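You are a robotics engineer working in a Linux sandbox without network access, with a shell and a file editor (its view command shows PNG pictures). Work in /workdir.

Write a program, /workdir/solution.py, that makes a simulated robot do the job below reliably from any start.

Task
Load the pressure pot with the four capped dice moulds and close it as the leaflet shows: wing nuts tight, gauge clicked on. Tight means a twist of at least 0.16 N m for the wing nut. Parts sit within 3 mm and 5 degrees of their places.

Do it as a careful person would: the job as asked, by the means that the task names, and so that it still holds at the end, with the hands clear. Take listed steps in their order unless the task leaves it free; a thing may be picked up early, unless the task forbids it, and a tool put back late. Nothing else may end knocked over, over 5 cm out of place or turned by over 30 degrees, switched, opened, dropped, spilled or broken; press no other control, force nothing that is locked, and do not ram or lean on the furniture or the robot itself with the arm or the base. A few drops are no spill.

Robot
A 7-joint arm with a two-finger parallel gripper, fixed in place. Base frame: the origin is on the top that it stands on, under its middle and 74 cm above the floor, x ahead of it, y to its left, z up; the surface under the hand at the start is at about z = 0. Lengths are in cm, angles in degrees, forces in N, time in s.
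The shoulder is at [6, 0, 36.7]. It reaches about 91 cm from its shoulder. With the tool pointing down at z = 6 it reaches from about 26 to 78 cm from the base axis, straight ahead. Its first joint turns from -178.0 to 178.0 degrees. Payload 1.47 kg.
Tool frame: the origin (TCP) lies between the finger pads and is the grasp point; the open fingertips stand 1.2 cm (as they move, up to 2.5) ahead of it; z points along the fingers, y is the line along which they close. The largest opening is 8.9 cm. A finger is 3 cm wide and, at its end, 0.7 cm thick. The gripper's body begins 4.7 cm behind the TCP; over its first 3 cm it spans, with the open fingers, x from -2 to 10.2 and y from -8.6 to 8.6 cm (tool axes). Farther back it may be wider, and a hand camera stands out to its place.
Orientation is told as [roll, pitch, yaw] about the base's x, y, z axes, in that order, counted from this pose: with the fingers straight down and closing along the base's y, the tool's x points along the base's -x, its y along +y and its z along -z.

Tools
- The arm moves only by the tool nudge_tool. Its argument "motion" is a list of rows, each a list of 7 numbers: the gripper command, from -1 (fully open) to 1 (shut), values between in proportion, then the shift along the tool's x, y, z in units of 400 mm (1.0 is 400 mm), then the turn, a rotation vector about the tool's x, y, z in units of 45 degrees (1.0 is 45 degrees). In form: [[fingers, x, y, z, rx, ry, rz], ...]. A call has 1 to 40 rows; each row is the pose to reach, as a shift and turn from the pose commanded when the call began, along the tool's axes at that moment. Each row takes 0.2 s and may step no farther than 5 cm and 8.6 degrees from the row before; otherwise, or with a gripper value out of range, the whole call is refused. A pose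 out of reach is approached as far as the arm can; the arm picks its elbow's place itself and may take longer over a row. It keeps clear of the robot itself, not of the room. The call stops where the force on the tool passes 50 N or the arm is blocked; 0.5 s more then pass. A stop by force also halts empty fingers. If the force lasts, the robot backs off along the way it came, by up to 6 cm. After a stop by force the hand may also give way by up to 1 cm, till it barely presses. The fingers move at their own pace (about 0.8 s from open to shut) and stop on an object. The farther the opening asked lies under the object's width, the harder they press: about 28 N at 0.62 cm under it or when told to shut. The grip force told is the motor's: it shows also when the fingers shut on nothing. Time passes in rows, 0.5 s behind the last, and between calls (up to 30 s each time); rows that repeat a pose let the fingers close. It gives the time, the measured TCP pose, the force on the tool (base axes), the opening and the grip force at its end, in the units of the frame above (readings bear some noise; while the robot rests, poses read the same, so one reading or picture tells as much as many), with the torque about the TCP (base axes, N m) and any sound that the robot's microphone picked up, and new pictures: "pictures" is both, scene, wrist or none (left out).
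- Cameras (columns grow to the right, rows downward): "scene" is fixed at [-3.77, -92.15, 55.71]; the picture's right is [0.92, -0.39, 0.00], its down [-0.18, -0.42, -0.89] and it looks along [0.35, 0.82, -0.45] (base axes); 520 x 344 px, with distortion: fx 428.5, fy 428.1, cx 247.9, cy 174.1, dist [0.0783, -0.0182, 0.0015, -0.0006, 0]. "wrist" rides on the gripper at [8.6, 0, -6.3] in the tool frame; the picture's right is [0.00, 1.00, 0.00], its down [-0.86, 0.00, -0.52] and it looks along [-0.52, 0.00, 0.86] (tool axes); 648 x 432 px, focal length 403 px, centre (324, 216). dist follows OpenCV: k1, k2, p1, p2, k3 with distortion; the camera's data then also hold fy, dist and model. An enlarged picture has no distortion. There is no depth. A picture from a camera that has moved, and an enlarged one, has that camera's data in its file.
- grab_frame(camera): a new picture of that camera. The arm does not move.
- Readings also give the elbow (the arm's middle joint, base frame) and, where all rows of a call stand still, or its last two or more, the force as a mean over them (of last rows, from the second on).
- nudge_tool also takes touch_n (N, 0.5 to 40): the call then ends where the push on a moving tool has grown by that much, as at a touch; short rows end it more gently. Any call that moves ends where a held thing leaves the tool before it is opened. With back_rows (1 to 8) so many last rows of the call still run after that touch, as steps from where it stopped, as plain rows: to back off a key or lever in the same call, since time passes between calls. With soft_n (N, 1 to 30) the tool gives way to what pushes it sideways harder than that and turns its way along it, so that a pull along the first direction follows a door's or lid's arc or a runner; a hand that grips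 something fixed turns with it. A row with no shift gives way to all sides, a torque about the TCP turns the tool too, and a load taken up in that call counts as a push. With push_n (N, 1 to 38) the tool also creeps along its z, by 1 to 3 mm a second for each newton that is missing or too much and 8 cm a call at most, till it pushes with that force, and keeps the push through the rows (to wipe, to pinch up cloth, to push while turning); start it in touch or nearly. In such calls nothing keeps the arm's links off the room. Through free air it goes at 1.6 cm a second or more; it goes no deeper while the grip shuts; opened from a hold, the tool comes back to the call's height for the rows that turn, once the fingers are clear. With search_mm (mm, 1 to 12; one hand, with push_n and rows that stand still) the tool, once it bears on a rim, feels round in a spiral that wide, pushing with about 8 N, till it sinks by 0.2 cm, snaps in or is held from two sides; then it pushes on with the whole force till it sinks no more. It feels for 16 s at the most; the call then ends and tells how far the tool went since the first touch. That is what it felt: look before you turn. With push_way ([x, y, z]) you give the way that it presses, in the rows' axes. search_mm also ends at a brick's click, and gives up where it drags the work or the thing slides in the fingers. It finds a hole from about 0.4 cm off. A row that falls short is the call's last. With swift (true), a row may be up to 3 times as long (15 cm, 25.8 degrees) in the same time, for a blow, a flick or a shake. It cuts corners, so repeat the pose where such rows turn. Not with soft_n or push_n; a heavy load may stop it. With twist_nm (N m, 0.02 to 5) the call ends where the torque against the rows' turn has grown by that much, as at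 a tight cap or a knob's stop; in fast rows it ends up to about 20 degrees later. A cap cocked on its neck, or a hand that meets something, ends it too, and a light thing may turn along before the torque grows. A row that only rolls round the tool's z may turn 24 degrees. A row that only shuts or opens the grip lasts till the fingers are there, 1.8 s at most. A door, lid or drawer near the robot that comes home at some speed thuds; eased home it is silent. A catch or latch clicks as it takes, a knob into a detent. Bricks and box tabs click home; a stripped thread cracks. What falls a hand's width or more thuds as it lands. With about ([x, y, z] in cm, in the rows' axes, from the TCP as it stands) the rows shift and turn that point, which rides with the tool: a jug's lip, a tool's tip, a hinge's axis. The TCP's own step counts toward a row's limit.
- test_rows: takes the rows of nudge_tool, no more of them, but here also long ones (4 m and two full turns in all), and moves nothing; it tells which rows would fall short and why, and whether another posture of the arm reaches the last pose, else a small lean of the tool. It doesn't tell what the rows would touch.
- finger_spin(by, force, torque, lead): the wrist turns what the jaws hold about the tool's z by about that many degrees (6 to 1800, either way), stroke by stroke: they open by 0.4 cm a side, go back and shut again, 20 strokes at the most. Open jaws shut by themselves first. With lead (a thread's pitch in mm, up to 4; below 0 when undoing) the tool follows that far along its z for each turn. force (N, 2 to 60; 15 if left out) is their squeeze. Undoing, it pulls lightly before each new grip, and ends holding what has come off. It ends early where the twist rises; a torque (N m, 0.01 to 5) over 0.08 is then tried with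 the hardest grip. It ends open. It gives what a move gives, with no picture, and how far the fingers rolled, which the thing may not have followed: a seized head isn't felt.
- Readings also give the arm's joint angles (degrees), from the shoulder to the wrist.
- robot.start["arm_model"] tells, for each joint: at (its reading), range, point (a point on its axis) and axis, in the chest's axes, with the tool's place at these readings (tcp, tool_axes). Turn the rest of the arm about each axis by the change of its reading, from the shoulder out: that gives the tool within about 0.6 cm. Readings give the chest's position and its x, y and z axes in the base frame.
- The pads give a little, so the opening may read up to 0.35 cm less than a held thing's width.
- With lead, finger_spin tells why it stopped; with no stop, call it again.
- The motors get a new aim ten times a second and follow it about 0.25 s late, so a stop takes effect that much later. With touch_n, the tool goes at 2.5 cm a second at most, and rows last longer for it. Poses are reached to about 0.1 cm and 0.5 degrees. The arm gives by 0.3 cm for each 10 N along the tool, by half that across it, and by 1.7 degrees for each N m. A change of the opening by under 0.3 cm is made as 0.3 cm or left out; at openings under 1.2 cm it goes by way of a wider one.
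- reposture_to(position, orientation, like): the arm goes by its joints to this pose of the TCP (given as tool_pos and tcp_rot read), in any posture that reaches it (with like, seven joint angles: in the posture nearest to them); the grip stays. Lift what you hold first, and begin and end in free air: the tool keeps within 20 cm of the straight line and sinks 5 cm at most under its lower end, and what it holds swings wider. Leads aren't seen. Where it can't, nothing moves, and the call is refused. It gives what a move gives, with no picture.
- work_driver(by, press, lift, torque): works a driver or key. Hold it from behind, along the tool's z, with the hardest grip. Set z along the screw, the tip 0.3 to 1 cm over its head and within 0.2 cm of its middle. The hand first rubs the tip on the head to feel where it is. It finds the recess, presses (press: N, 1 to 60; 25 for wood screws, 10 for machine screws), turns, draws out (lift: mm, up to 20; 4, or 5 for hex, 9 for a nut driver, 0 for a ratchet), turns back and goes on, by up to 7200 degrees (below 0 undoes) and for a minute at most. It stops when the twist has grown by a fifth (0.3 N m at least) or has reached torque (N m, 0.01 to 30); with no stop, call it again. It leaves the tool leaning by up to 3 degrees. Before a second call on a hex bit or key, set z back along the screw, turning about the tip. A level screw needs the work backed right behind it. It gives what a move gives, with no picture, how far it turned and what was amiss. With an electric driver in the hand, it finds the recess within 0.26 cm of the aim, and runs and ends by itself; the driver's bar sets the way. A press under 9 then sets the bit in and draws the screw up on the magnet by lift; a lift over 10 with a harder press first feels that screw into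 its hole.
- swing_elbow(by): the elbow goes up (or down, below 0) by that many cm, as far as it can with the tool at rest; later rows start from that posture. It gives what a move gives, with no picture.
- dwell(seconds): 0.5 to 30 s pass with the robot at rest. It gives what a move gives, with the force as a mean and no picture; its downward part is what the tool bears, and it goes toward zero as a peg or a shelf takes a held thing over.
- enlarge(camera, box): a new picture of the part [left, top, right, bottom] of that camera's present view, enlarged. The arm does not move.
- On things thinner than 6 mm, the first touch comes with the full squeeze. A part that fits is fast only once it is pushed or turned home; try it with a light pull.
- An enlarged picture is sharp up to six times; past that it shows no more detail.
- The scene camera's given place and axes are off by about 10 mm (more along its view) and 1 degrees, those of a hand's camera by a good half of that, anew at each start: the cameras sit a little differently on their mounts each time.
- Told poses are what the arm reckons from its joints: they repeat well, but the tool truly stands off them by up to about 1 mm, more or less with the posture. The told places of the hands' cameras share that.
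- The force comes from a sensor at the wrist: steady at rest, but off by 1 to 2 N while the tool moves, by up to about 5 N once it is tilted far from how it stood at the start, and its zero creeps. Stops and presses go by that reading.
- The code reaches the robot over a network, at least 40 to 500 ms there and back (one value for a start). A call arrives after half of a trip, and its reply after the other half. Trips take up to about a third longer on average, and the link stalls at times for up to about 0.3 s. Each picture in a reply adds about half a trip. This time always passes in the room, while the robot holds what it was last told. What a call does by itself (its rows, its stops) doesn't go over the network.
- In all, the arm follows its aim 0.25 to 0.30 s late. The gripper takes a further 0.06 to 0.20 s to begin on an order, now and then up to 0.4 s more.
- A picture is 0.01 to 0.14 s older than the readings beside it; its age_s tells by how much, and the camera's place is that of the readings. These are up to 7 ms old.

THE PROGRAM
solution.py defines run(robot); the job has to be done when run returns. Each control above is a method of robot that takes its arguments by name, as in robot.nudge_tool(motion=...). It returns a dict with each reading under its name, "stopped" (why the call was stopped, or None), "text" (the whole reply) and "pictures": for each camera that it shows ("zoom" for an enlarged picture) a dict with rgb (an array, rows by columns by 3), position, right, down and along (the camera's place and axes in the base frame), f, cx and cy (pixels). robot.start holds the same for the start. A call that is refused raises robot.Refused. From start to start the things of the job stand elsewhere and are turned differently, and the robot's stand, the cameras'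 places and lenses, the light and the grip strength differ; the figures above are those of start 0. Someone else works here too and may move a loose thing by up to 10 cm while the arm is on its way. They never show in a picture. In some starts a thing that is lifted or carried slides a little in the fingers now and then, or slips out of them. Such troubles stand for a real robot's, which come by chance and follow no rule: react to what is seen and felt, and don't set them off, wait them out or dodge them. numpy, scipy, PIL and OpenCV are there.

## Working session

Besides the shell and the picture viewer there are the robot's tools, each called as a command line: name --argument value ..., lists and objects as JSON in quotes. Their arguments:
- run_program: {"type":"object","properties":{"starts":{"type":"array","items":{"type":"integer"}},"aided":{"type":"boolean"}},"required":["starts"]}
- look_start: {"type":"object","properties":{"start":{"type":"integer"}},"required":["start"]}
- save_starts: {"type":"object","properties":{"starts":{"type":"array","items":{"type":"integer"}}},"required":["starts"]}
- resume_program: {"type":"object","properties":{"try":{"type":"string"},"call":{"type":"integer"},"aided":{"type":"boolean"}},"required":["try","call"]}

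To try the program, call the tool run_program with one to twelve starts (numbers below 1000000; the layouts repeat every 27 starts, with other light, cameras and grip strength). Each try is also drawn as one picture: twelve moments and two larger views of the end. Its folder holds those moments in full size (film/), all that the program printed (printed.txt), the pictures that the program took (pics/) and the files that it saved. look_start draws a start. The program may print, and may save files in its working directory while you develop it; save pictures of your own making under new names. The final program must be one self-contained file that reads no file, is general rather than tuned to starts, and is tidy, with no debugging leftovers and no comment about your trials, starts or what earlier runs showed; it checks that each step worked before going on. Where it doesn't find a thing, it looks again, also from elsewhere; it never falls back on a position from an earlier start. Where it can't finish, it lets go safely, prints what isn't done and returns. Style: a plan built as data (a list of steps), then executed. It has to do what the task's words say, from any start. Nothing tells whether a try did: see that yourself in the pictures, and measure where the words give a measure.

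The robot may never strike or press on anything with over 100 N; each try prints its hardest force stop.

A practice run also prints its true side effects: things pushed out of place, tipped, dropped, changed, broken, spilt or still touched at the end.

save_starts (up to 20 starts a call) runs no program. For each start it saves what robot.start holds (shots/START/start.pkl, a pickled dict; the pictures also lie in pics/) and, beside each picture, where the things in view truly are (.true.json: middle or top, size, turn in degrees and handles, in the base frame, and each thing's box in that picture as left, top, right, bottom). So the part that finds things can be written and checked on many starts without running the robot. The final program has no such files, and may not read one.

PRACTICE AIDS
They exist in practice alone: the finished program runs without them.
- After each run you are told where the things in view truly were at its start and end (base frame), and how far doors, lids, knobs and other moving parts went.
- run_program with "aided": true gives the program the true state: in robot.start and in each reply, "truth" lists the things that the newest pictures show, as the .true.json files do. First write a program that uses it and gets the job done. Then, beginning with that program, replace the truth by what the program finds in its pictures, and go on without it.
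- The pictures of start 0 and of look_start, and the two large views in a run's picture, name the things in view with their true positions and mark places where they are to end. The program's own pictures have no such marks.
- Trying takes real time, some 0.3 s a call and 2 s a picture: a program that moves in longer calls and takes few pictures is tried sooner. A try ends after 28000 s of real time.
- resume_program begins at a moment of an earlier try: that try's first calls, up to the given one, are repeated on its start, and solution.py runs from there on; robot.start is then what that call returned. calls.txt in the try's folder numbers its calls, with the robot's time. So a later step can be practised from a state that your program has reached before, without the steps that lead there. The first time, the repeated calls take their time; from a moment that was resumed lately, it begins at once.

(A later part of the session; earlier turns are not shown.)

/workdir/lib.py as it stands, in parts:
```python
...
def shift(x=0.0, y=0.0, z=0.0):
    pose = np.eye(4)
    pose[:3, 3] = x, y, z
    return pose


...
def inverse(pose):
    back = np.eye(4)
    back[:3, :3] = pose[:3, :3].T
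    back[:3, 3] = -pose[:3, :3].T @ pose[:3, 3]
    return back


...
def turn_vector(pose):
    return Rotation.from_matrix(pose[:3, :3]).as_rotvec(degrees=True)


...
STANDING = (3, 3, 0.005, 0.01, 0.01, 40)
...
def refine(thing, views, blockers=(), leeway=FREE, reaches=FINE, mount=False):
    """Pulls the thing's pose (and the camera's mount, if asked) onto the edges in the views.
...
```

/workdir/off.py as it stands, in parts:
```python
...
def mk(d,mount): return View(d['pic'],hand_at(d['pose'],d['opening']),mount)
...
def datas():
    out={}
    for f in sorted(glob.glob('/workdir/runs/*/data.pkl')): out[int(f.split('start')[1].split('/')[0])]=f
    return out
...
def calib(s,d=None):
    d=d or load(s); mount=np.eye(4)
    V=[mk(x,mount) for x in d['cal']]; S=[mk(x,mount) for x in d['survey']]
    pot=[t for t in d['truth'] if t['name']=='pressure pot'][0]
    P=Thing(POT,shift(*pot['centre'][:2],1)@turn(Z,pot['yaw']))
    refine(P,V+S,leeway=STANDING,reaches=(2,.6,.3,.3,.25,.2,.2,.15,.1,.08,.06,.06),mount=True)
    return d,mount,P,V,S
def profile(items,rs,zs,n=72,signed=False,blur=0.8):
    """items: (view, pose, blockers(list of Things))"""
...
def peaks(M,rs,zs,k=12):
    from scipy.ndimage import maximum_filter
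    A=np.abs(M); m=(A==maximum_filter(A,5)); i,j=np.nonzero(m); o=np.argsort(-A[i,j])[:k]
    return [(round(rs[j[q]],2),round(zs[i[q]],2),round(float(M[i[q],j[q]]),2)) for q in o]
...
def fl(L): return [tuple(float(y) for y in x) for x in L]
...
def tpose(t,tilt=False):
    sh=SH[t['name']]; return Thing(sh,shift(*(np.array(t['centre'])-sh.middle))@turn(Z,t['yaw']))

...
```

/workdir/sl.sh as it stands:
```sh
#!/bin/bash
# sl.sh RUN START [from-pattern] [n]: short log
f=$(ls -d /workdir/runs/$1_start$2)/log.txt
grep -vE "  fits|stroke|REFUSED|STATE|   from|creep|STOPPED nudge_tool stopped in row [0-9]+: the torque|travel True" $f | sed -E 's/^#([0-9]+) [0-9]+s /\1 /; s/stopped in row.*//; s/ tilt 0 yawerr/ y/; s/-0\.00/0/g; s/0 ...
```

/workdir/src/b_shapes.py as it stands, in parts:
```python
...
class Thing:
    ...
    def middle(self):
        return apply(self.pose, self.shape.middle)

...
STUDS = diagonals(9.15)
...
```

```bash
cd /workdir && ./sl.sh 024 7 "= carrier" 70 200 | grep -v "travel False None"; echo; ./sl.sh 024 2 "= cap 2" 70 | grep -v "travel False None"
```

```text
2 ===== carrier
15   travel False 3 [-73, -31, -19, 126, -14, 65, 13] [0, -40, 47]
54 pot [26.52 .11 1.00] -89.86 .69 mount [.07 .25 .29] [-.22 .22 -.17]
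62 survey [('cov', 37, -41, .56), ('car', 22, 21, .72), ('mou', 18, 32, .59), ('mou', 35, 49, .59), ('mou', 27, 34, .58), ('mou', 18, 40, .57), ('cap', 47, 39, .74), ('cap', 42, 11, .74), ('cap', 36, 
68 inspect carrier 2 [22.54 21.06 4.20] tilt 0 score .58 | err [.04 .06 0] y .41
75 hover [-.08 .03 0] .55 | err [-.04 .09 0] y -.05
80 grip .94 .10 [-.10 .20 0] [.02 .01 -.02]
82 TROUBLE carrier the jaws did not close on it
90 inspect carrier 2 [22.75 20.82 7.60] tilt 1.48 score .11 | err [-8.75 -1.98 3.40] y .81
100   travel False 3 [-74, -30, -21, 130, -14, 70, 15] [-1, -37, 43]
135 pot [26.52 .12 1.00] -89.76 .75 mount [.07 .25 .29] [-.22 .22 -.17]
142 survey [('cov', 37, -41, .6), ('car', 31, 23, .69), ('mou', 27, 34, .61), ('mou', 19, 32, .58), ('mou', 19, 40, .58), ('mou', 35, 49, .57), ('cap', 47, 39, .74), ('cap', 36, 34, .74), ('cap', 42, 
148 inspect carrier 2 [31.61 22.90 4.20] tilt 0 score .57 | err [.11 .10 0] y .39
156 hover [-.11 -.01 0] .54 | err [0 .09 0] y .02
162 grip 1.80 19.50 [.60 .20 -.20] [-.04 0 -.01]
163 gripped [.03 0 -.06] [.03 -.61 .07] .53 | err [.01 .11 0] y .40
172 in hand [.02 -.02 -.03] [.06 .01 .02] .49 | err [.06 .04 -.04] y .30
173 anchor [-.01 -.07 0] .53 | err [.01 .05 -.05] y .63
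177 down [0 0] [.07 -.04 -.04] [.30 .60 1.20] [-.07, .06, .03] 
186 check carrier [-.03 .12 -.03] [.05 .50 -.43] .60 | err [.13 .06 -.03] y .20
186 ===== mould 1
193 inspect mould 2 [27.00 33.54 2.74] tilt 1.39 score .48 | err [.10 .14 .24] y -.17
199 hover [-.04 -.12 0] .76 | err [.07 .02 .24] y -.08
202 grip 3.89 16.20 [-.20 .30 .30] [.04 -.01 .03]
203 gripped [-.16 -.02 .15] [.03 .65 0] .72 | err [.07 .05 .24] y .33
212 in hand [-.01 .03 0] [-.03 .06 .01] .70 | err [0 0 .15] tilt 1 yawerr .28
213 anchor [.05 -.06 0] .59 | err [.06 -.01 -.05] y 0
213 base .46 | err [.13 .03 0] y -.26
214 STOPPED nudge_tool 
217 down [0 0] [-.02 0 1.33] [-.50 .50 3.20] [.02, -.01, -.02] 
217 TROUBLE mould 1 it has slipped out of the fingers
229 inspect mould 2 [18.46 32.15 2.50] tilt 0 score .60 | err [-.04 .05 0] y 2.57
235 hover [.20 .10 0] .68 | err [.17 .15 0] y 2.24
238 grip 3.89 16.70 [-.30 .60 .60] [.01 0 .01]
239 gripped [-.31 -.02 .18] [-.01 1.91 0] .59 | err [.09 .07 0] y -.40
248 in hand [-.02 .01 .04] [-.09 .16 .02] .58 | err [.09 0 -.03] y -.02
249 anchor [.04 -.01 0] .58 | err [.10 -.02 -.05] y 0
249 base .38 | err [.06 .12 0] y -1.19
253 down [0 0] [.06 .03 1.00] [-.40 .40 3.40] [.0, -.02, -.03] 
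257 down [-.10 -.05] [-.09 -.05 1.04] [0 .30 -.30] [-.01, .0, -.03] 
261 down [-.05 .15] [-.06 .19 1.04] [-.10 .20 .20] [-.03, .0, -.02] 
265 down [.05 -.15] [-.01 -.13 1.04] [-.40 .30 .30] [.02, .02, -.02] 
269 down [.15 0] [.16 .03 1.04] [-.50 .20 .70] [-.01, .01, -.02] 
272 down [-.20 .05] [-.18 .08 1.04] [-.30 -.10 .40] [.02, -.02, -.03] 
276 down [.15 -.15] [.18 -.07 1.02] [-.60 1.00 .30] [.01, .02, -.01] 
280 down [-.20 -.15] [-.24 -.15 1.05] [.20 0 -.90] [.02, .02, -.01] 
284 down [.15 .20] [.14 .21 1.04] [-.10 0 .40] [-.02, .0, -.02] 
288 down [0 -.25] [-.01 -.35 1.03] [.50 .70 .50] [.01, -.02, -.02] 
292 down [.15 -.20] [.18 -.15 1.04] [-.70 -.60 .40] [.05, .0, -.01] 
296 down [-.15 .20] [-.13 .19 1.06] [.60 -.80 -.50] [-.02, .03, -.02] 
300 down [-.30 .05] [-.29 .10 1.03] [-.30 -.10 .30] [.01, -.05, .0] 
304 down [-.05 -.20] [-.08 -.26 1.07] [-.30 -.10 .40] [-.01, -.02, -.01] 
308 down [.35 .10] [.32 .10 1.05] [-.50 -.60 -.80] [.01, .02, -.01] 
312 down [.10 .30] [.06 .26 1.02] [.20 .10 -.80] [-.01, .03, -.01] 
314 TROUBLE mould 1 it does not go in
318 TROUBLE mould 1 there is no way to its place
322 TROUBLE mould 1 there is no way to its place

520 ===== cap 2
527 inspect cap 2 [45.38 33.49 1.90] tilt 0 score .74 | err [-.02 .09 0] y 0
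534 hover [.08 -.05 0] .69 | err [.06 .04 0] y 0
539 grip 3.87 21.20 [.30 -.70 .30] [-.01 .01 -.04]
540 gripped [-.04 -.07 -.18] [.15 -.51 -.01] .69 | err [.05 .15 .01] tilt 3 yawerr 0
552 in hand [.05 .03 0] [.15 .17 0] .66 | err [.16 .04 0] tilt 3 yawerr 0
553 anchor [.19 .10 0] .57 | err [.19 .01 -.04] y -.12
553 base .27 | err [.60 -.29 .01] y -4.90
557 down [0 0] [.01 .03 .54] [.10 .10 1.10] [.03, .01, .01] 
561 down [0 -.15] [-.03 -.11 .51] [.10 .20 1.20] [-.03, .01, .0] 
564 down [.15 .05] [.20 .09 .51] [.40 -.10 1.70] [.05, .07, .01] 
568 down [-.15 .10] [-.06 .08 .50] [.40 -.30 1.30] [.03, .07, .0] 
571 down [.15 -.15] [.17 -.16 .52] [.10 -.20 1.60] [.02, .05, .0] 
575 down [-.25 0] [-.27 .01 .47] [-.20 -1.10 1.20] [.07, .02, -.01] 
579 down [-.10 -.20] [-.07 -.24 .51] [.30 -.30 1.20] [.02, .04, .0] 
582 down [0 .20] [.03 .19 .49] [.10 -.20 1.70] [.01, .05, .0] 
586 down [-.15 .20] [-.07 .12 .49] [.10 -.10 1.70] [.01, .04, -.01] 
590 down [.20 0] [.17 -.01 .53] [0 -.20 1.60] [.05, .0, .01] 
593 down [-.20 -.10] [-.15 -.16 .52] [.20 -.10 1.20] [.03, .04, .0] 
597 down [-.20 .25] [-.15 .21 .37] [.20 -.10 .10] [.0, .06, -.01] 
601 down [.10 .30] [.17 .32 .50] [.10 -1.00 1.40] [.09, .03, .0] 
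605 down [.10 -.25] [.10 -.30 .51] [.60 -.20 1.50] [.06, .07, .01] 
608 down [-.25 -.05] [-.22 -.07 .51] [.40 -.10 .90] [.03, .04, -.01] 
612 down [.35 0] [.38 -.02 .54] [-.10 -.10 1.60] [.01, .0, .0] 
614 TROUBLE cap 2 it does not go in
621 in hand [-.03 -.02 .07] [.19 -.65 0] .71 | err [.08 .14 -.05] tilt 2 yawerr 0
633 inspect cap 2 [37.38 7.92 1.90] tilt 0 score .53 | err [.18 .02 0] y 0
639 hover [.01 0 0] .73 | err [.19 .02 0] y 0
642 grip 3.85 16.80 [.50 -.50 0] [0 .01 .04]
643 gripped [-.07 -.08 -.03] [-.06 -1.03 0] .75 | err [.09 .11 0] y 0
654 in hand [-.02 -.01 .05] [-.02 -.04 0] .75 | err [.15 .09 .03] y 0
655 anchor [-.01 -.03 0] .63 | err [.18 -.02 -.04] y -.13
655 base .23 | err [.53 -.18 .01] y -4.89
659 down [0 0] [.07 -.01 .60] [0 .20 1.50] [-.03, .0, .01] 
663 down [-.10 0] [-.12 -.03 .58] [.20 -.10 1.10] [.04, .02, .01] 
667 down [.05 .15] [.13 .10 .58] [.10 -.50 1.50] [.07, .03, .01] 
671 down [-.10 .15] [-.10 .14 .47] [-.20 -.30 .50] [.06, -.01, .0] 
675 down [.05 -.15] [.08 -.22 .60] [.20 -.70 1.30] [.01, .07, .0] 
679 down [-.15 -.15] [-.12 -.15 .58] [.20 -.20 1.30] [.05, .0, .01] 
683 down [.20 -.10] [.30 -.10 .60] [0 -.30 1.10] [.01, -.03, .02] 
687 down [0 .20] [.05 .21 .58] [-.10 -.40 1.50] [.0, .0, .01] 
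691 down [-.25 .05] [-.18 .05 .58] [-.10 -.50 1.30] [.02, -.07, .01] 
695 down [.10 -.10] [.12 -.07 .59] [.10 0 1.40] [.02, .0, .0] 
699 down [.25 .15] [.26 .16 .61] [-.30 -.20 1.20] [.01, -.06, .0] 
703 down [-.05 -.25] [.01 -.25 .61] [.30 .10 1.40] [.02, .02, .0] 
707 down [-.10 .20] [-.06 .18 .49] [-.20 -.20 .60] [.01, .01, .01] 
711 down [-.30 -.05] [-.29 -.04 .59] [.30 0 1.20] [.01, .03, .01] 
714 down [-.25 .25] [-.21 .23 .29] [.30 .40 .20] [-.04, .04, .02] 
720   travel False 1 [-80, 30, 96, 157, 118, -49, -12] [29, -5, 16]
725   travel False 1 [-76, 34, 96, 159, 114, -54, -14] [28, -6, 16]
733 check cap 2 [-.09 -.27 .14] [.49 .13 -.02] .71 | err [.15 .01 .14] y 0
733 ===== cap 3
740 inspect cap 2 [34.78 21.44 2.00] tilt 1.49 score .70 | err [.08 .04 .10] y 0
745 hover [-.04 .01 0] .82 | err [.04 .06 .10] y 0
751 grip 3.85 17.20 [0 -.10 0] [-.04 -.02 .04]
752 gripped [-.08 -.03 0] [-.02 -.29 0] .76 | err [-.03 .09 .17] y 0
767 in hand [.09 0 .03] [-.03 .19 0] .73 | err [.15 -.01 .21] y 0
768 anchor [.01 .06 0] .55 | err [.19 .04 -.04] y -.16
768 base .25 | err [.57 .28 .01] y -6.05
771 down [0 0] [.01 .06 .76] [-.30 -.50 1.50] [.04, -.04, .01] 
775 down [0 -.10] [.05 -.03 .74] [-.10 -.10 2.60] [.04, -.01, .01] 
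779 down [-.15 -.05] [-.13 0 .72] [-.20 -.30 2.10] [.0, -.02, .02] 
782 down [-.05 -.20] [-.07 -.24 .70] [-.30 .10 1.90] [.01, -.01, .0] 
786 down [.20 0] [.20 .04 .75] [.10 -.60 2.10] [.07, .02, .01] 
790 down [-.05 .20] [0 .21 .71] [-.20 -.40 2.60] [.05, .01, .01] 
794 down [.15 -.15] [.14 -.15 .71] [-.50 -.10 2.20] [.04, -.07, .01] 
798 down [-.20 .10] [-.15 .13 .73] [.30 -.30 1.70] [.06, .02, .01] 
802 down [-.20 -.10] [-.14 -.12 .66] [.30 -.50 1.10] [-.03, .0, -.01] 
806 down [.20 .20] [.28 .21 .71] [.30 -.30 2.10] [.05, .03, .01] 
810 down [-.30 0] [-.28 -.02 .61] [.30 -.40 1.90] [.03, .02, .0] 
```

```bash
cd /workdir && ls runs/024_start2/pics/*_wrist.png | sed 's/.*\///' | sort -n | tr '\n' ' '; ls runs/024_start7/pics/*_wrist.png | sed 's/.*\///' | sort -n | tr '\n' ' '; cat mont.py
```

```text
000_wrist.png 002_wrist.png 019_wrist.png 022_wrist.png 027_wrist.png 031_wrist.png 035_wrist.png 038_wrist.png 042_wrist.png 046_wrist.png 049_wrist.png 053_wrist.png 057_wrist.png 063_wrist.png 068_wrist.png 073_wrist.png 098_wrist.png 108_wrist.png 109_wrist.png 160_wrist.png 203_wrist.png 260_wrist.png 348_wrist.png 401_wrist.png 404_wrist.png 407_wrist.png 411_wrist.png 414_wrist.png 417_wrist.png 421_wrist.png 424_wrist.png 427_wrist.png 431_wrist.png 434_wrist.png 437_wrist.png 479_wrist.png 530_wrist.png 600_wrist.png 705_wrist.png 821_wrist.png 938_wrist.png 1049_wrist.png 1161_wrist.png 1270_wrist.png 1379_wrist.png 1502_wrist.png 1584_wrist.png 000_wrist.png 002_wrist.png 023_wrist.png 027_wrist.png 032_wrist.png 036_wrist.png 039_wrist.png 043_wrist.png 047_wrist.png 051_wrist.png 054_wrist.png 060_wrist.png 064_wrist.png 068_wrist.png 073_wrist.png 078_wrist.png 130_wrist.png 134_wrist.png 137_wrist.png 142_wrist.png 145_wrist.png 149_wrist.png 153_wrist.png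 156_wrist.png 159_wrist.png 166_wrist.png 170_wrist.png 174_wrist.png 198_wrist.png 208_wrist.png 209_wrist.png 253_wrist.png 292_wrist.png import sys,glob
from PIL import Image
# usage: mont.py cols scale [r] files...
cols=int(sys.argv[1]); sc=float(sys.argv[2]); f=sys.argv[3:]
flip=f[0]=='r'
if flip: f=f[1:]
im=[Image.open(x).convert('RGB') for x in f]
w,h=int(max(i.size[0] for i in im)*sc),int(max(i.size[1] for i in im)*sc)
M=Image.new('RGB',(w*cols,h*((len(im)+cols-1)//cols)))
for i,x in enumerate(im): M.paste(x.resize((int(x.size[0]*sc),int(x.size[1]*sc)),Image.LANCZOS),(w*(i%cols),h*(i//cols)))
if flip: M=M.rotate(180)
M.save('/workdir/pics/m.png')
```

```bash
cd /workdir && python mont.py 3 1 runs/024_start2/pics/{530,600,821,348}_wrist.png runs/024_start7/pics/{253,292}_wrist.png
```

```text
(no output)
```

View /workdir/pics/m.png

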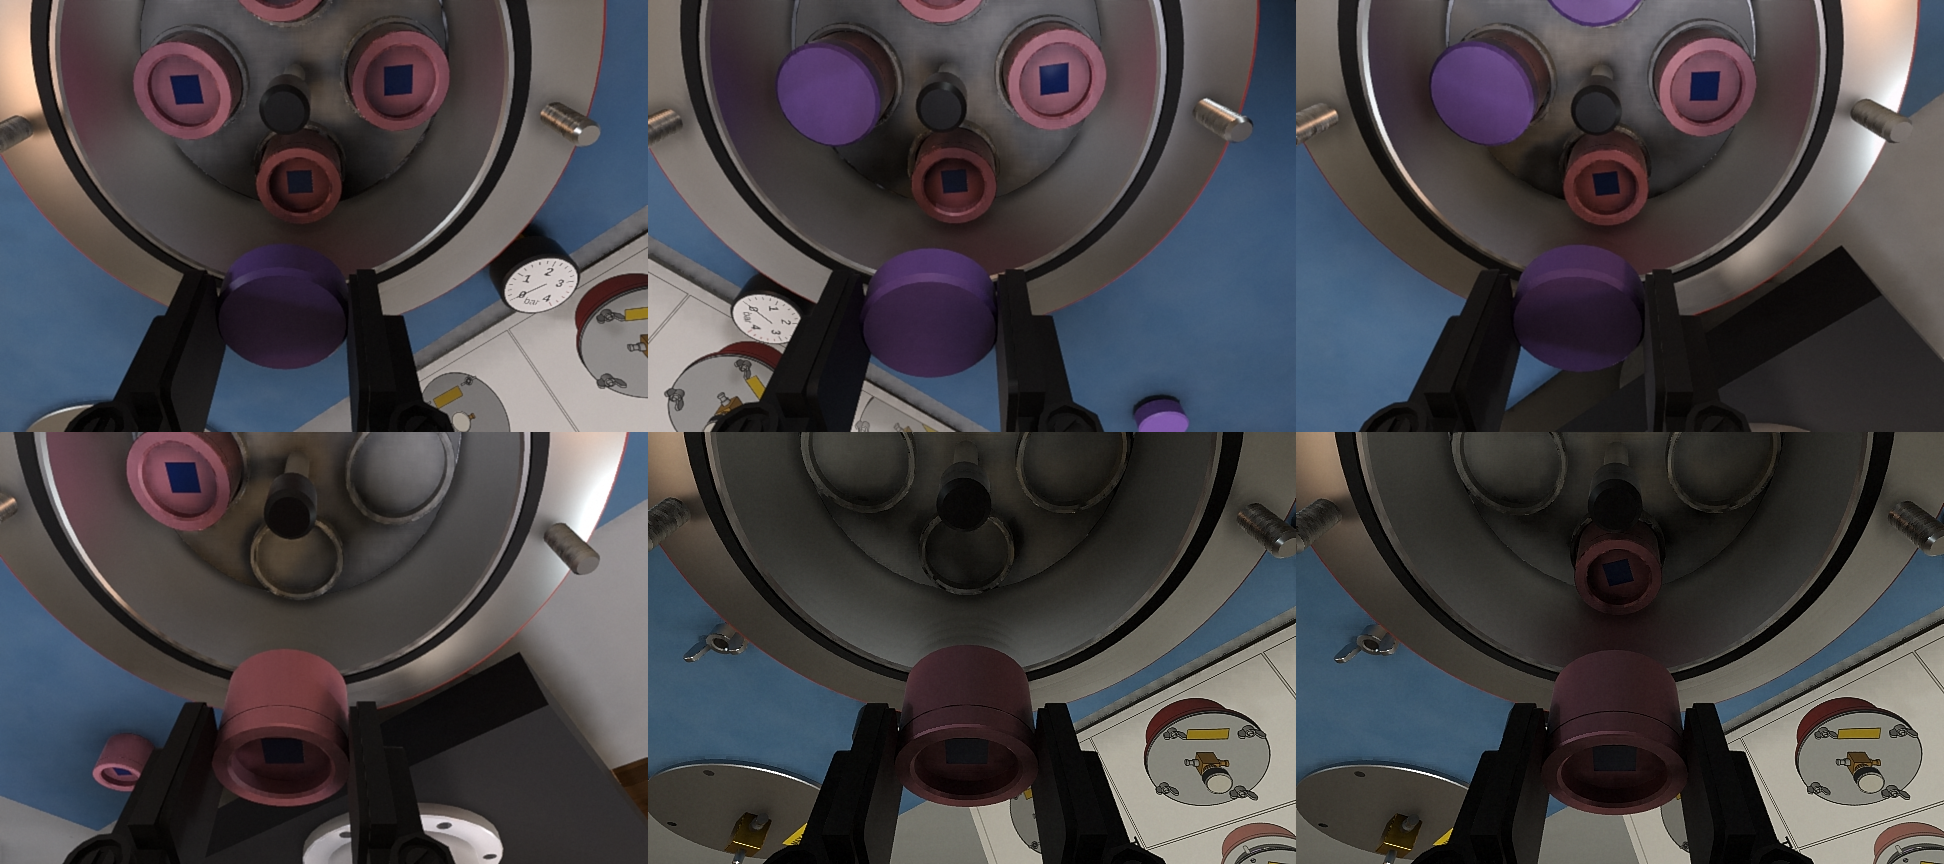

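```bash
cd /workdir && ./sl.sh 024 2 "= carrier" 100 | grep -E "=====|base|check|down|TROUBLE|anchor|pot |STOP" | head -60
```

```text
2 ===== carrier
52 pot [26.54 -10.01 1.00] -89.54 .70 mount [1.13 .32 -.23] [.36 .03 .16]
91 anchor [-.05 -.01 0] .61 | err [-.01 -.03 -.05] y 1.16
94 down [0 0] [.04 .02 0] [-.40 -.10 .50] [-.01, -.01, .0] 
103 check carrier [.02 .06 0] [.23 -.20 -.09] .56 | err [.04 -.04 0] y .07
103 ===== mould 1
136 anchor [-.02 -.05 0] .51 | err [-.02 -.08 -.05] y 1.70
136 base .45 | err [-.04 -.02 0] y .62
140 down [0 0] [-.04 .08 0] [.30 .20 .50] [.01, .03, .01] 
151 check mould 1 [-.05 .04 .17] [1.25 .88 4.53] .63 | err [.07 -.01 .17] y .16
151 TROUBLE mould 1 it does not sit in its place
175 anchor [.01 -.01 0] .55 | err [-.01 -.09 -.05] y 1.64
175 base .45 | err [.12 -.11 0] y 1.46
178 down [0 0] [.03 -.04 .06] [-.80 .30 1.20] [.05, -.03, .01] 
189 check mould 1 [-.01 .02 .09] [-.42 2.05 -.78] .61 | err [.04 -.08 .09] y -.32
189 ===== mould 2
228 anchor [.18 .10 0] .50 | err [.16 .01 -.05] y 3.91
228 base .47 | err [.13 -.05 0] y 3.77
231 down [0 0] [.02 .04 .21] [-.20 0 .90] [.0, .01, .0] 
254 check mould 2 [0 .25 .13] [.78 -.98 -.63] .66 | err [.16 0 .13] y .13
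254 ===== mould 3
271 TROUBLE mould 3 it is no longer where it was
311 anchor [-.09 .05 0] .51 | err [.08 .06 -.05] y 5.89
311 base .42 | err [.04 .09 0] y 4.76
315 down [0 0] [.03 -.08 .90] [.70 -.10 .20] [.05, .01, .01] 
319 down [-.05 .10] [0 .14 .72] [.40 -.40 .10] [.0, .02, .02] 
323 down [-.15 -.05] [-.15 -.13 .89] [.70 0 .10] [.0, .04, .01] 
327 down [.15 .05] [.12 .05 .70] [.50 .20 .50] [.01, .02, .02] 
331 down [-.15 .05] [-.15 .11 .85] [.50 -.40 -.30] [.05, .03, .01] 
335 down [.10 -.15] [.09 -.16 .90] [.20 -.10 .50] [.02, .05, .01] 
339 down [.10 .20] [.09 .20 .11] [.20 -.20 .70] [.05, .02, .01] 
355 check mould 3 [-.16 .24 .11] [1.22 -.40 .24] .66 | err [.22 -.03 .11] y -.01
355 ===== mould 4
390 pot [26.56 -10.01 1.00] -89.90 .72 mount [1.13 .32 -.23] [.36 .03 .16]
436 anchor [-.10 0 0] .66 | err [-.04 -.01 -.05] y .14
436 base .50 | err [-.05 -.03 0] y -1.04
440 down [0 0] [.03 .03 .16] [.40 -.20 .70] [.0, .05, -.01] 
452 check mould 4 [.08 -.10 .21] [-1.34 .51 1.07] .67 | err [-.03 -.03 .21] y .03
452 ===== cap 1
485 anchor [.05 -.08 0] .68 | err [0 -.09 -.05] y .17
485 base .75 | err [.02 -.14 0] y -1.78
488 down [0 0] [.08 -.01 .65] [0 0 .50] [.02, .0, .01] 
492 down [-.10 0] [-.12 .06 .48] [.50 -.60 -.20] [.09, .06, .01] 
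496 down [-.05 -.15] [-.07 -.16 .63] [.40 -.10 .80] [.05, .05, .01] 
500 down [.05 .15] [.12 .10 .57] [-.30 -.40 .60] [.09, .02, .02] 
503 down [.10 -.15] [.15 -.12 .67] [.20 -.30 .60] [.07, .04, .01] 
507 down [0 .20] [.08 .16 .56] [0 -.80 .30] [.08, .02, .0] 
510 down [-.15 0] [-.09 .07 .22] [.50 -.20 1.60] [.1, -.02, .0] 
520 check cap 1 [.03 -.05 .19] [-.37 0 .02] .69 | err [-.02 -.07 .19] y 0
520 ===== cap 2
```

```bash
cd /workdir && for s in 1 12; do ./sl.sh 024 $s "= cover" 200 | grep -E "=====|base|check|down|TROUBLE|anchor|click|pull T" ; done | cut -c1-120; grep -h "left the\|slipped" runs/024_*/log.txt | cut -c1-200
```

```text
583 ===== cover
619 down [0 0] [-.09 .01 2.14] [.40 .60 -6.00] [-.07, .08, .01] 
622 down [.05 -.05] [.10 .01 .02] [.80 .30 -6.20] [-.04, .11, .0] 
633 check cover [-.01 .10 -.04] [.03 -.84 .12] .58 | err [.06 -.01 -.06] y .09
633 ===== wing nut 1
667 anchor [0 .11 0] .57 | err [.06 .06 -.02] y .28
667 base .54 | err [.07 .09 -.04] y .30
670 down [0 0] [.04 -.05 .81] [.60 .70 .70] [-.07, .1, .0] 
674 down [-.05 .05] [-.08 .01 .63] [.50 .60 .20] [-.1, .12, .0] 
678 down [.05 .15] [.04 .16 .79] [.60 .60 .70] [-.07, .11, .0] 
682 down [.20 -.05] [.19 -.09 .80] [.80 .80 .60] [-.08, .13, .01] 
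686 down [-.05 -.20] [-.01 -.24 .81] [.80 .70 .80] [-.07, .12, .0] 
690 down [-.15 .10] [-.16 .01 .13] [.80 0 .50] [-.16, .11, .01] 
695 pull True [0 0 0] [1.30 0 .20]
730 check wing nut 1 [-.02 -.18 .24] [.09 -.21 -9.75] .74 | err [-.01 -.03 .28] y -.45
730 ===== wing nut 2
795 anchor [.08 -.19 0] .66 | err [.14 -.13 -.02] y .09
795 base .57 | err [.08 -.08 -.04] y -.25
799 down [0 0] [.05 -.05 .04] [.60 .70 .20] [-.14, .1, .01] 
804 pull True [0 .01 .01] [.30 1.20 -.20]
840 check wing nut 2 [.05 -.06 .29] [.34 .49 -57.90] .81 | err [-.04 -.03 .33] y -.15
840 ===== wing nut 3
911 anchor [-.08 .01 0] .65 | err [.06 -.11 -.02] y .50
911 base .65 | err [.05 -.06 -.04] y .08
915 down [0 0] [.01 0 -.01] [.80 .90 -.30] [-.14, .16, -.01] 
920 pull True [.02 0 .01] [-2.90 0 .10]
955 check wing nut 3 [.05 -.14 .23] [.48 -.11 -16.17] .78 | err [-.04 -.02 .26] y -.09
955 ===== wing nut 4
991 TROUBLE wing nut 4 there is no way to grasp it
1023 anchor [.13 .15 0] .61 | err [.18 .04 -.02] y -.49
1023 base .47 | err [.20 0 -.04] y -1.01
1027 down [0 0] [.04 .03 .21] [.80 .40 -.70] [-.03, .07, .01] 
1032 pull True [.01 -.01 .01] [-.20 2.00 -.60]
1067 check wing nut 4 [0 .01 .26] [.13 .36 -39.17] .74 | err [-.07 .04 .29] y -.18
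1067 ===== gauge
1107 anchor [-.11 -.08 0] .74 | err [.08 -.05 .08] y -.04
1111 down [0 0] [-.03 .02 .15] [.80 .50 .50] [-.06, .15, -.02] 
1112 click [-1.00 4.60 21.10] [.02 -.02 -.35] snap None
1115 pull True [0 .01 0] [.60 .20 -1.00]
1125 check gauge [-.11 .06 .18] [1.28 1.00 .16] .69 | err [.10 .03 .21] y 1.13
543 ===== cover
581 down [0 0] [.03 .01 -.01] [-.20 -.30 -6.40] [.0, -.01, -.03] 
592 check cover [-.03 .05 0] [.16 -.28 .52] .58 | err [.03 0 -.02] y .48
592 ===== wing nut 1
624 anchor [-.01 .08 0] .59 | err [.02 .07 -.02] y .92
624 base .55 | err [-.01 .13 -.04] y .26
627 down [0 0] [-.09 -.03 0] [-3.20 .80 1.00] [.01, .1, -.02] 
632 pull True [.01 .01 .01] [-.20 .70 -.10]
667 check wing nut 1 [.09 -.13 .20] [.04 .60 21.49] .75 | err [-.04 -.02 .23] y -.25
667 ===== wing nut 2
700 anchor [-.02 -.25 0] .67 | err [0 -.09 -.02] y .48
700 base .61 | err [0 -.20 -.04] y -.15
704 down [0 0] [.07 .04 .03] [.80 .20 .20] [.05, .0, .02] 
709 pull True [-.03 -.02 .12] [-.30 .20 .70]
747 check wing nut 2 [-.08 .12 .22] [-.29 .19 35.55] .75 | err [.07 -.04 .25] y .40
747 ===== wing nut 3
779 anchor [.01 .03 0] .67 | err [.01 -.06 -.02] y .46
779 base .47 | err [0 -.15 -.05] y -.12
782 down [0 0] [-.05 .07 .18] [-.20 .20 .30] [.01, .06, .02] 
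787 pull True [-.01 0 0] [-1.40 .60 0]
822 check wing nut 3 [-.03 -.09 .09] [-.47 -1.41 -57.01] .66 | err [.02 .06 .11] y -.14
822 ===== wing nut 4
856 anchor [.16 .19 0] .60 | err [.18 .13 -.02] y .13
856 base .49 | err [.20 .02 -.05] y -.48
859 down [0 0] [.01 .03 .13] [2.00 2.80 .50] [.09, -.03, -.01] 
864 pull True [.01 0 0] [-.90 3.10 .30]
899 check wing nut 4 [-.04 -.06 .13] [-.23 .17 -34.43] .74 | err [-.08 .04 .15] y .09
899 ===== gauge
930 anchor [-.18 -.11 0] .76 | err [0 .02 -.02] y .44
934 down [0 0] [.02 .01 .01] [.40 0 1.10] [.03, .01, .01] 
935 click [-3.00 .20 22.70] [.01 -.06 -.33] snap None
938 pull True [0 0 0] [.50 -.30 0]
950 check gauge [.07 -.05 .14] [-.60 -1.38 .31] .75 | err [-.03 0 .16] y .75
#214 700s STOPPED nudge_tool stopped in row 3: the held thing left the tool; the commanded pose is now the measured one
#217 706s TROUBLE mould 1 it has slipped out of the fingers
```

```bash
cd /workdir && cat > t22.py <<'EOF'
from off import *
A=np.arange; items=[]; studs=[]
for s in datas():
    d,mount,P,V,S=calib(s)
    m0=mount.copy(); z0=P.pose[2,3]; sc=P.score
    refine(P,V+S,leeway=(3,3,.5,.01,.01,40),reaches=(.15,.1,.08,.06,.06,.06),mount=True)
    # nuts free z
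    zs=[]
    for m in (m0,mount):
        e=[]
        for t,got in d['nuts']:
            if t['tilt']==0 and len(got)==2:
                W=[mk(x,m) for x in got]; N=refine(refine(tpose(t),W,leeway=STANDING),W); e.append(N.middle[2]-t['centre'][2])
        zs.append(np.mean(e) if e else np.nan)
    print(s,'z',round(P.pose[2,3]-z0,3),'score',round(sc,2),round(P.score,2),'dmount',(mount-m0)[:3,3],turn_vector(mount@inverse(m0)),'nut z',np.array(zs))
    items+=[(v,P.pose,[]) for v in V]; studs+=[(v,P.pose@shift(*at),[]) for v in V for at in STUDS]
rs,zs=A(7.2,8.4,.02),A(7.3,8.3,.02); print(fl(peaks(profile(items,rs,zs),rs,zs,6)))
rs,zs=A(10,10.6,.02),A(6.6,8.3,.02); print(fl(peaks(profile(items,rs,zs),rs,zs,6)))
rs,zs=A(.1,.7,.02),A(9.4,10.4,.02); print(fl(peaks(profile(studs,rs,zs,24),rs,zs,3)))
EOF
python t22.py
```

```text
0 z -0.013 score 0.71 0.71 dmount [ 0.   -0.01  0.01] [-0.01 -0.01 -0.  ] nut z [0.12 0.11]
10 z -0.032 score 0.75 0.75 dmount [-0.   -0.02  0.03] [-0.01  0.   -0.01] nut z [0.1  0.08]
11 z 0.013 score 0.76 0.76 dmount [-0.    0.01 -0.01] [0.01 0.   0.  ] nut z [0.09 0.1 ]
14 z -0.013 score 0.74 0.74 dmount [-0.01 -0.    0.  ] [0.01 0.01 0.01] nut z [0.09 0.09]
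15 z 0.002 score 0.75 0.75 dmount [-0.  0. -0.] [0. 0. 0.] nut z [0.1 0.1]
2 z 0.084 score 0.72 0.72 dmount [ 0.02  0.05 -0.09] [ 0.04 -0.02 -0.01] nut z [0.08 0.14]
23 z 0.044 score 0.71 0.72 dmount [ 0.01  0.03 -0.04] [ 0.02 -0.01 -0.02] nut z [0.18 0.21]
26 z 0.025 score 0.76 0.77 dmount [-0.    0.02 -0.03] [ 0.01 -0.   -0.  ] nut z [0.07 0.09]
4 z -0.022 score 0.77 0.77 dmount [ 0.01 -0.01  0.02] [-0.01 -0.01 -0.01] nut z [0.06 0.04]
5 z -0.07 score 0.74 0.74 dmount [-0.   -0.04  0.07] [-0.02  0.01  0.01] nut z [0.13 0.08]
8 z 0.06 score 0.76 0.76 dmount [-0.    0.03 -0.05] [0.02 0.01 0.01] nut z [0.05 0.09]
[(7.62, 7.76, 3.02), (8.12, 7.8, 2.97), (7.4, 7.98, 2.29), (7.46, 7.48, 2.26)]
[(10.28, 7.82, 2.09), (10.26, 6.6, 0.94)]
[(0.32, 9.88, 1.76)]
```

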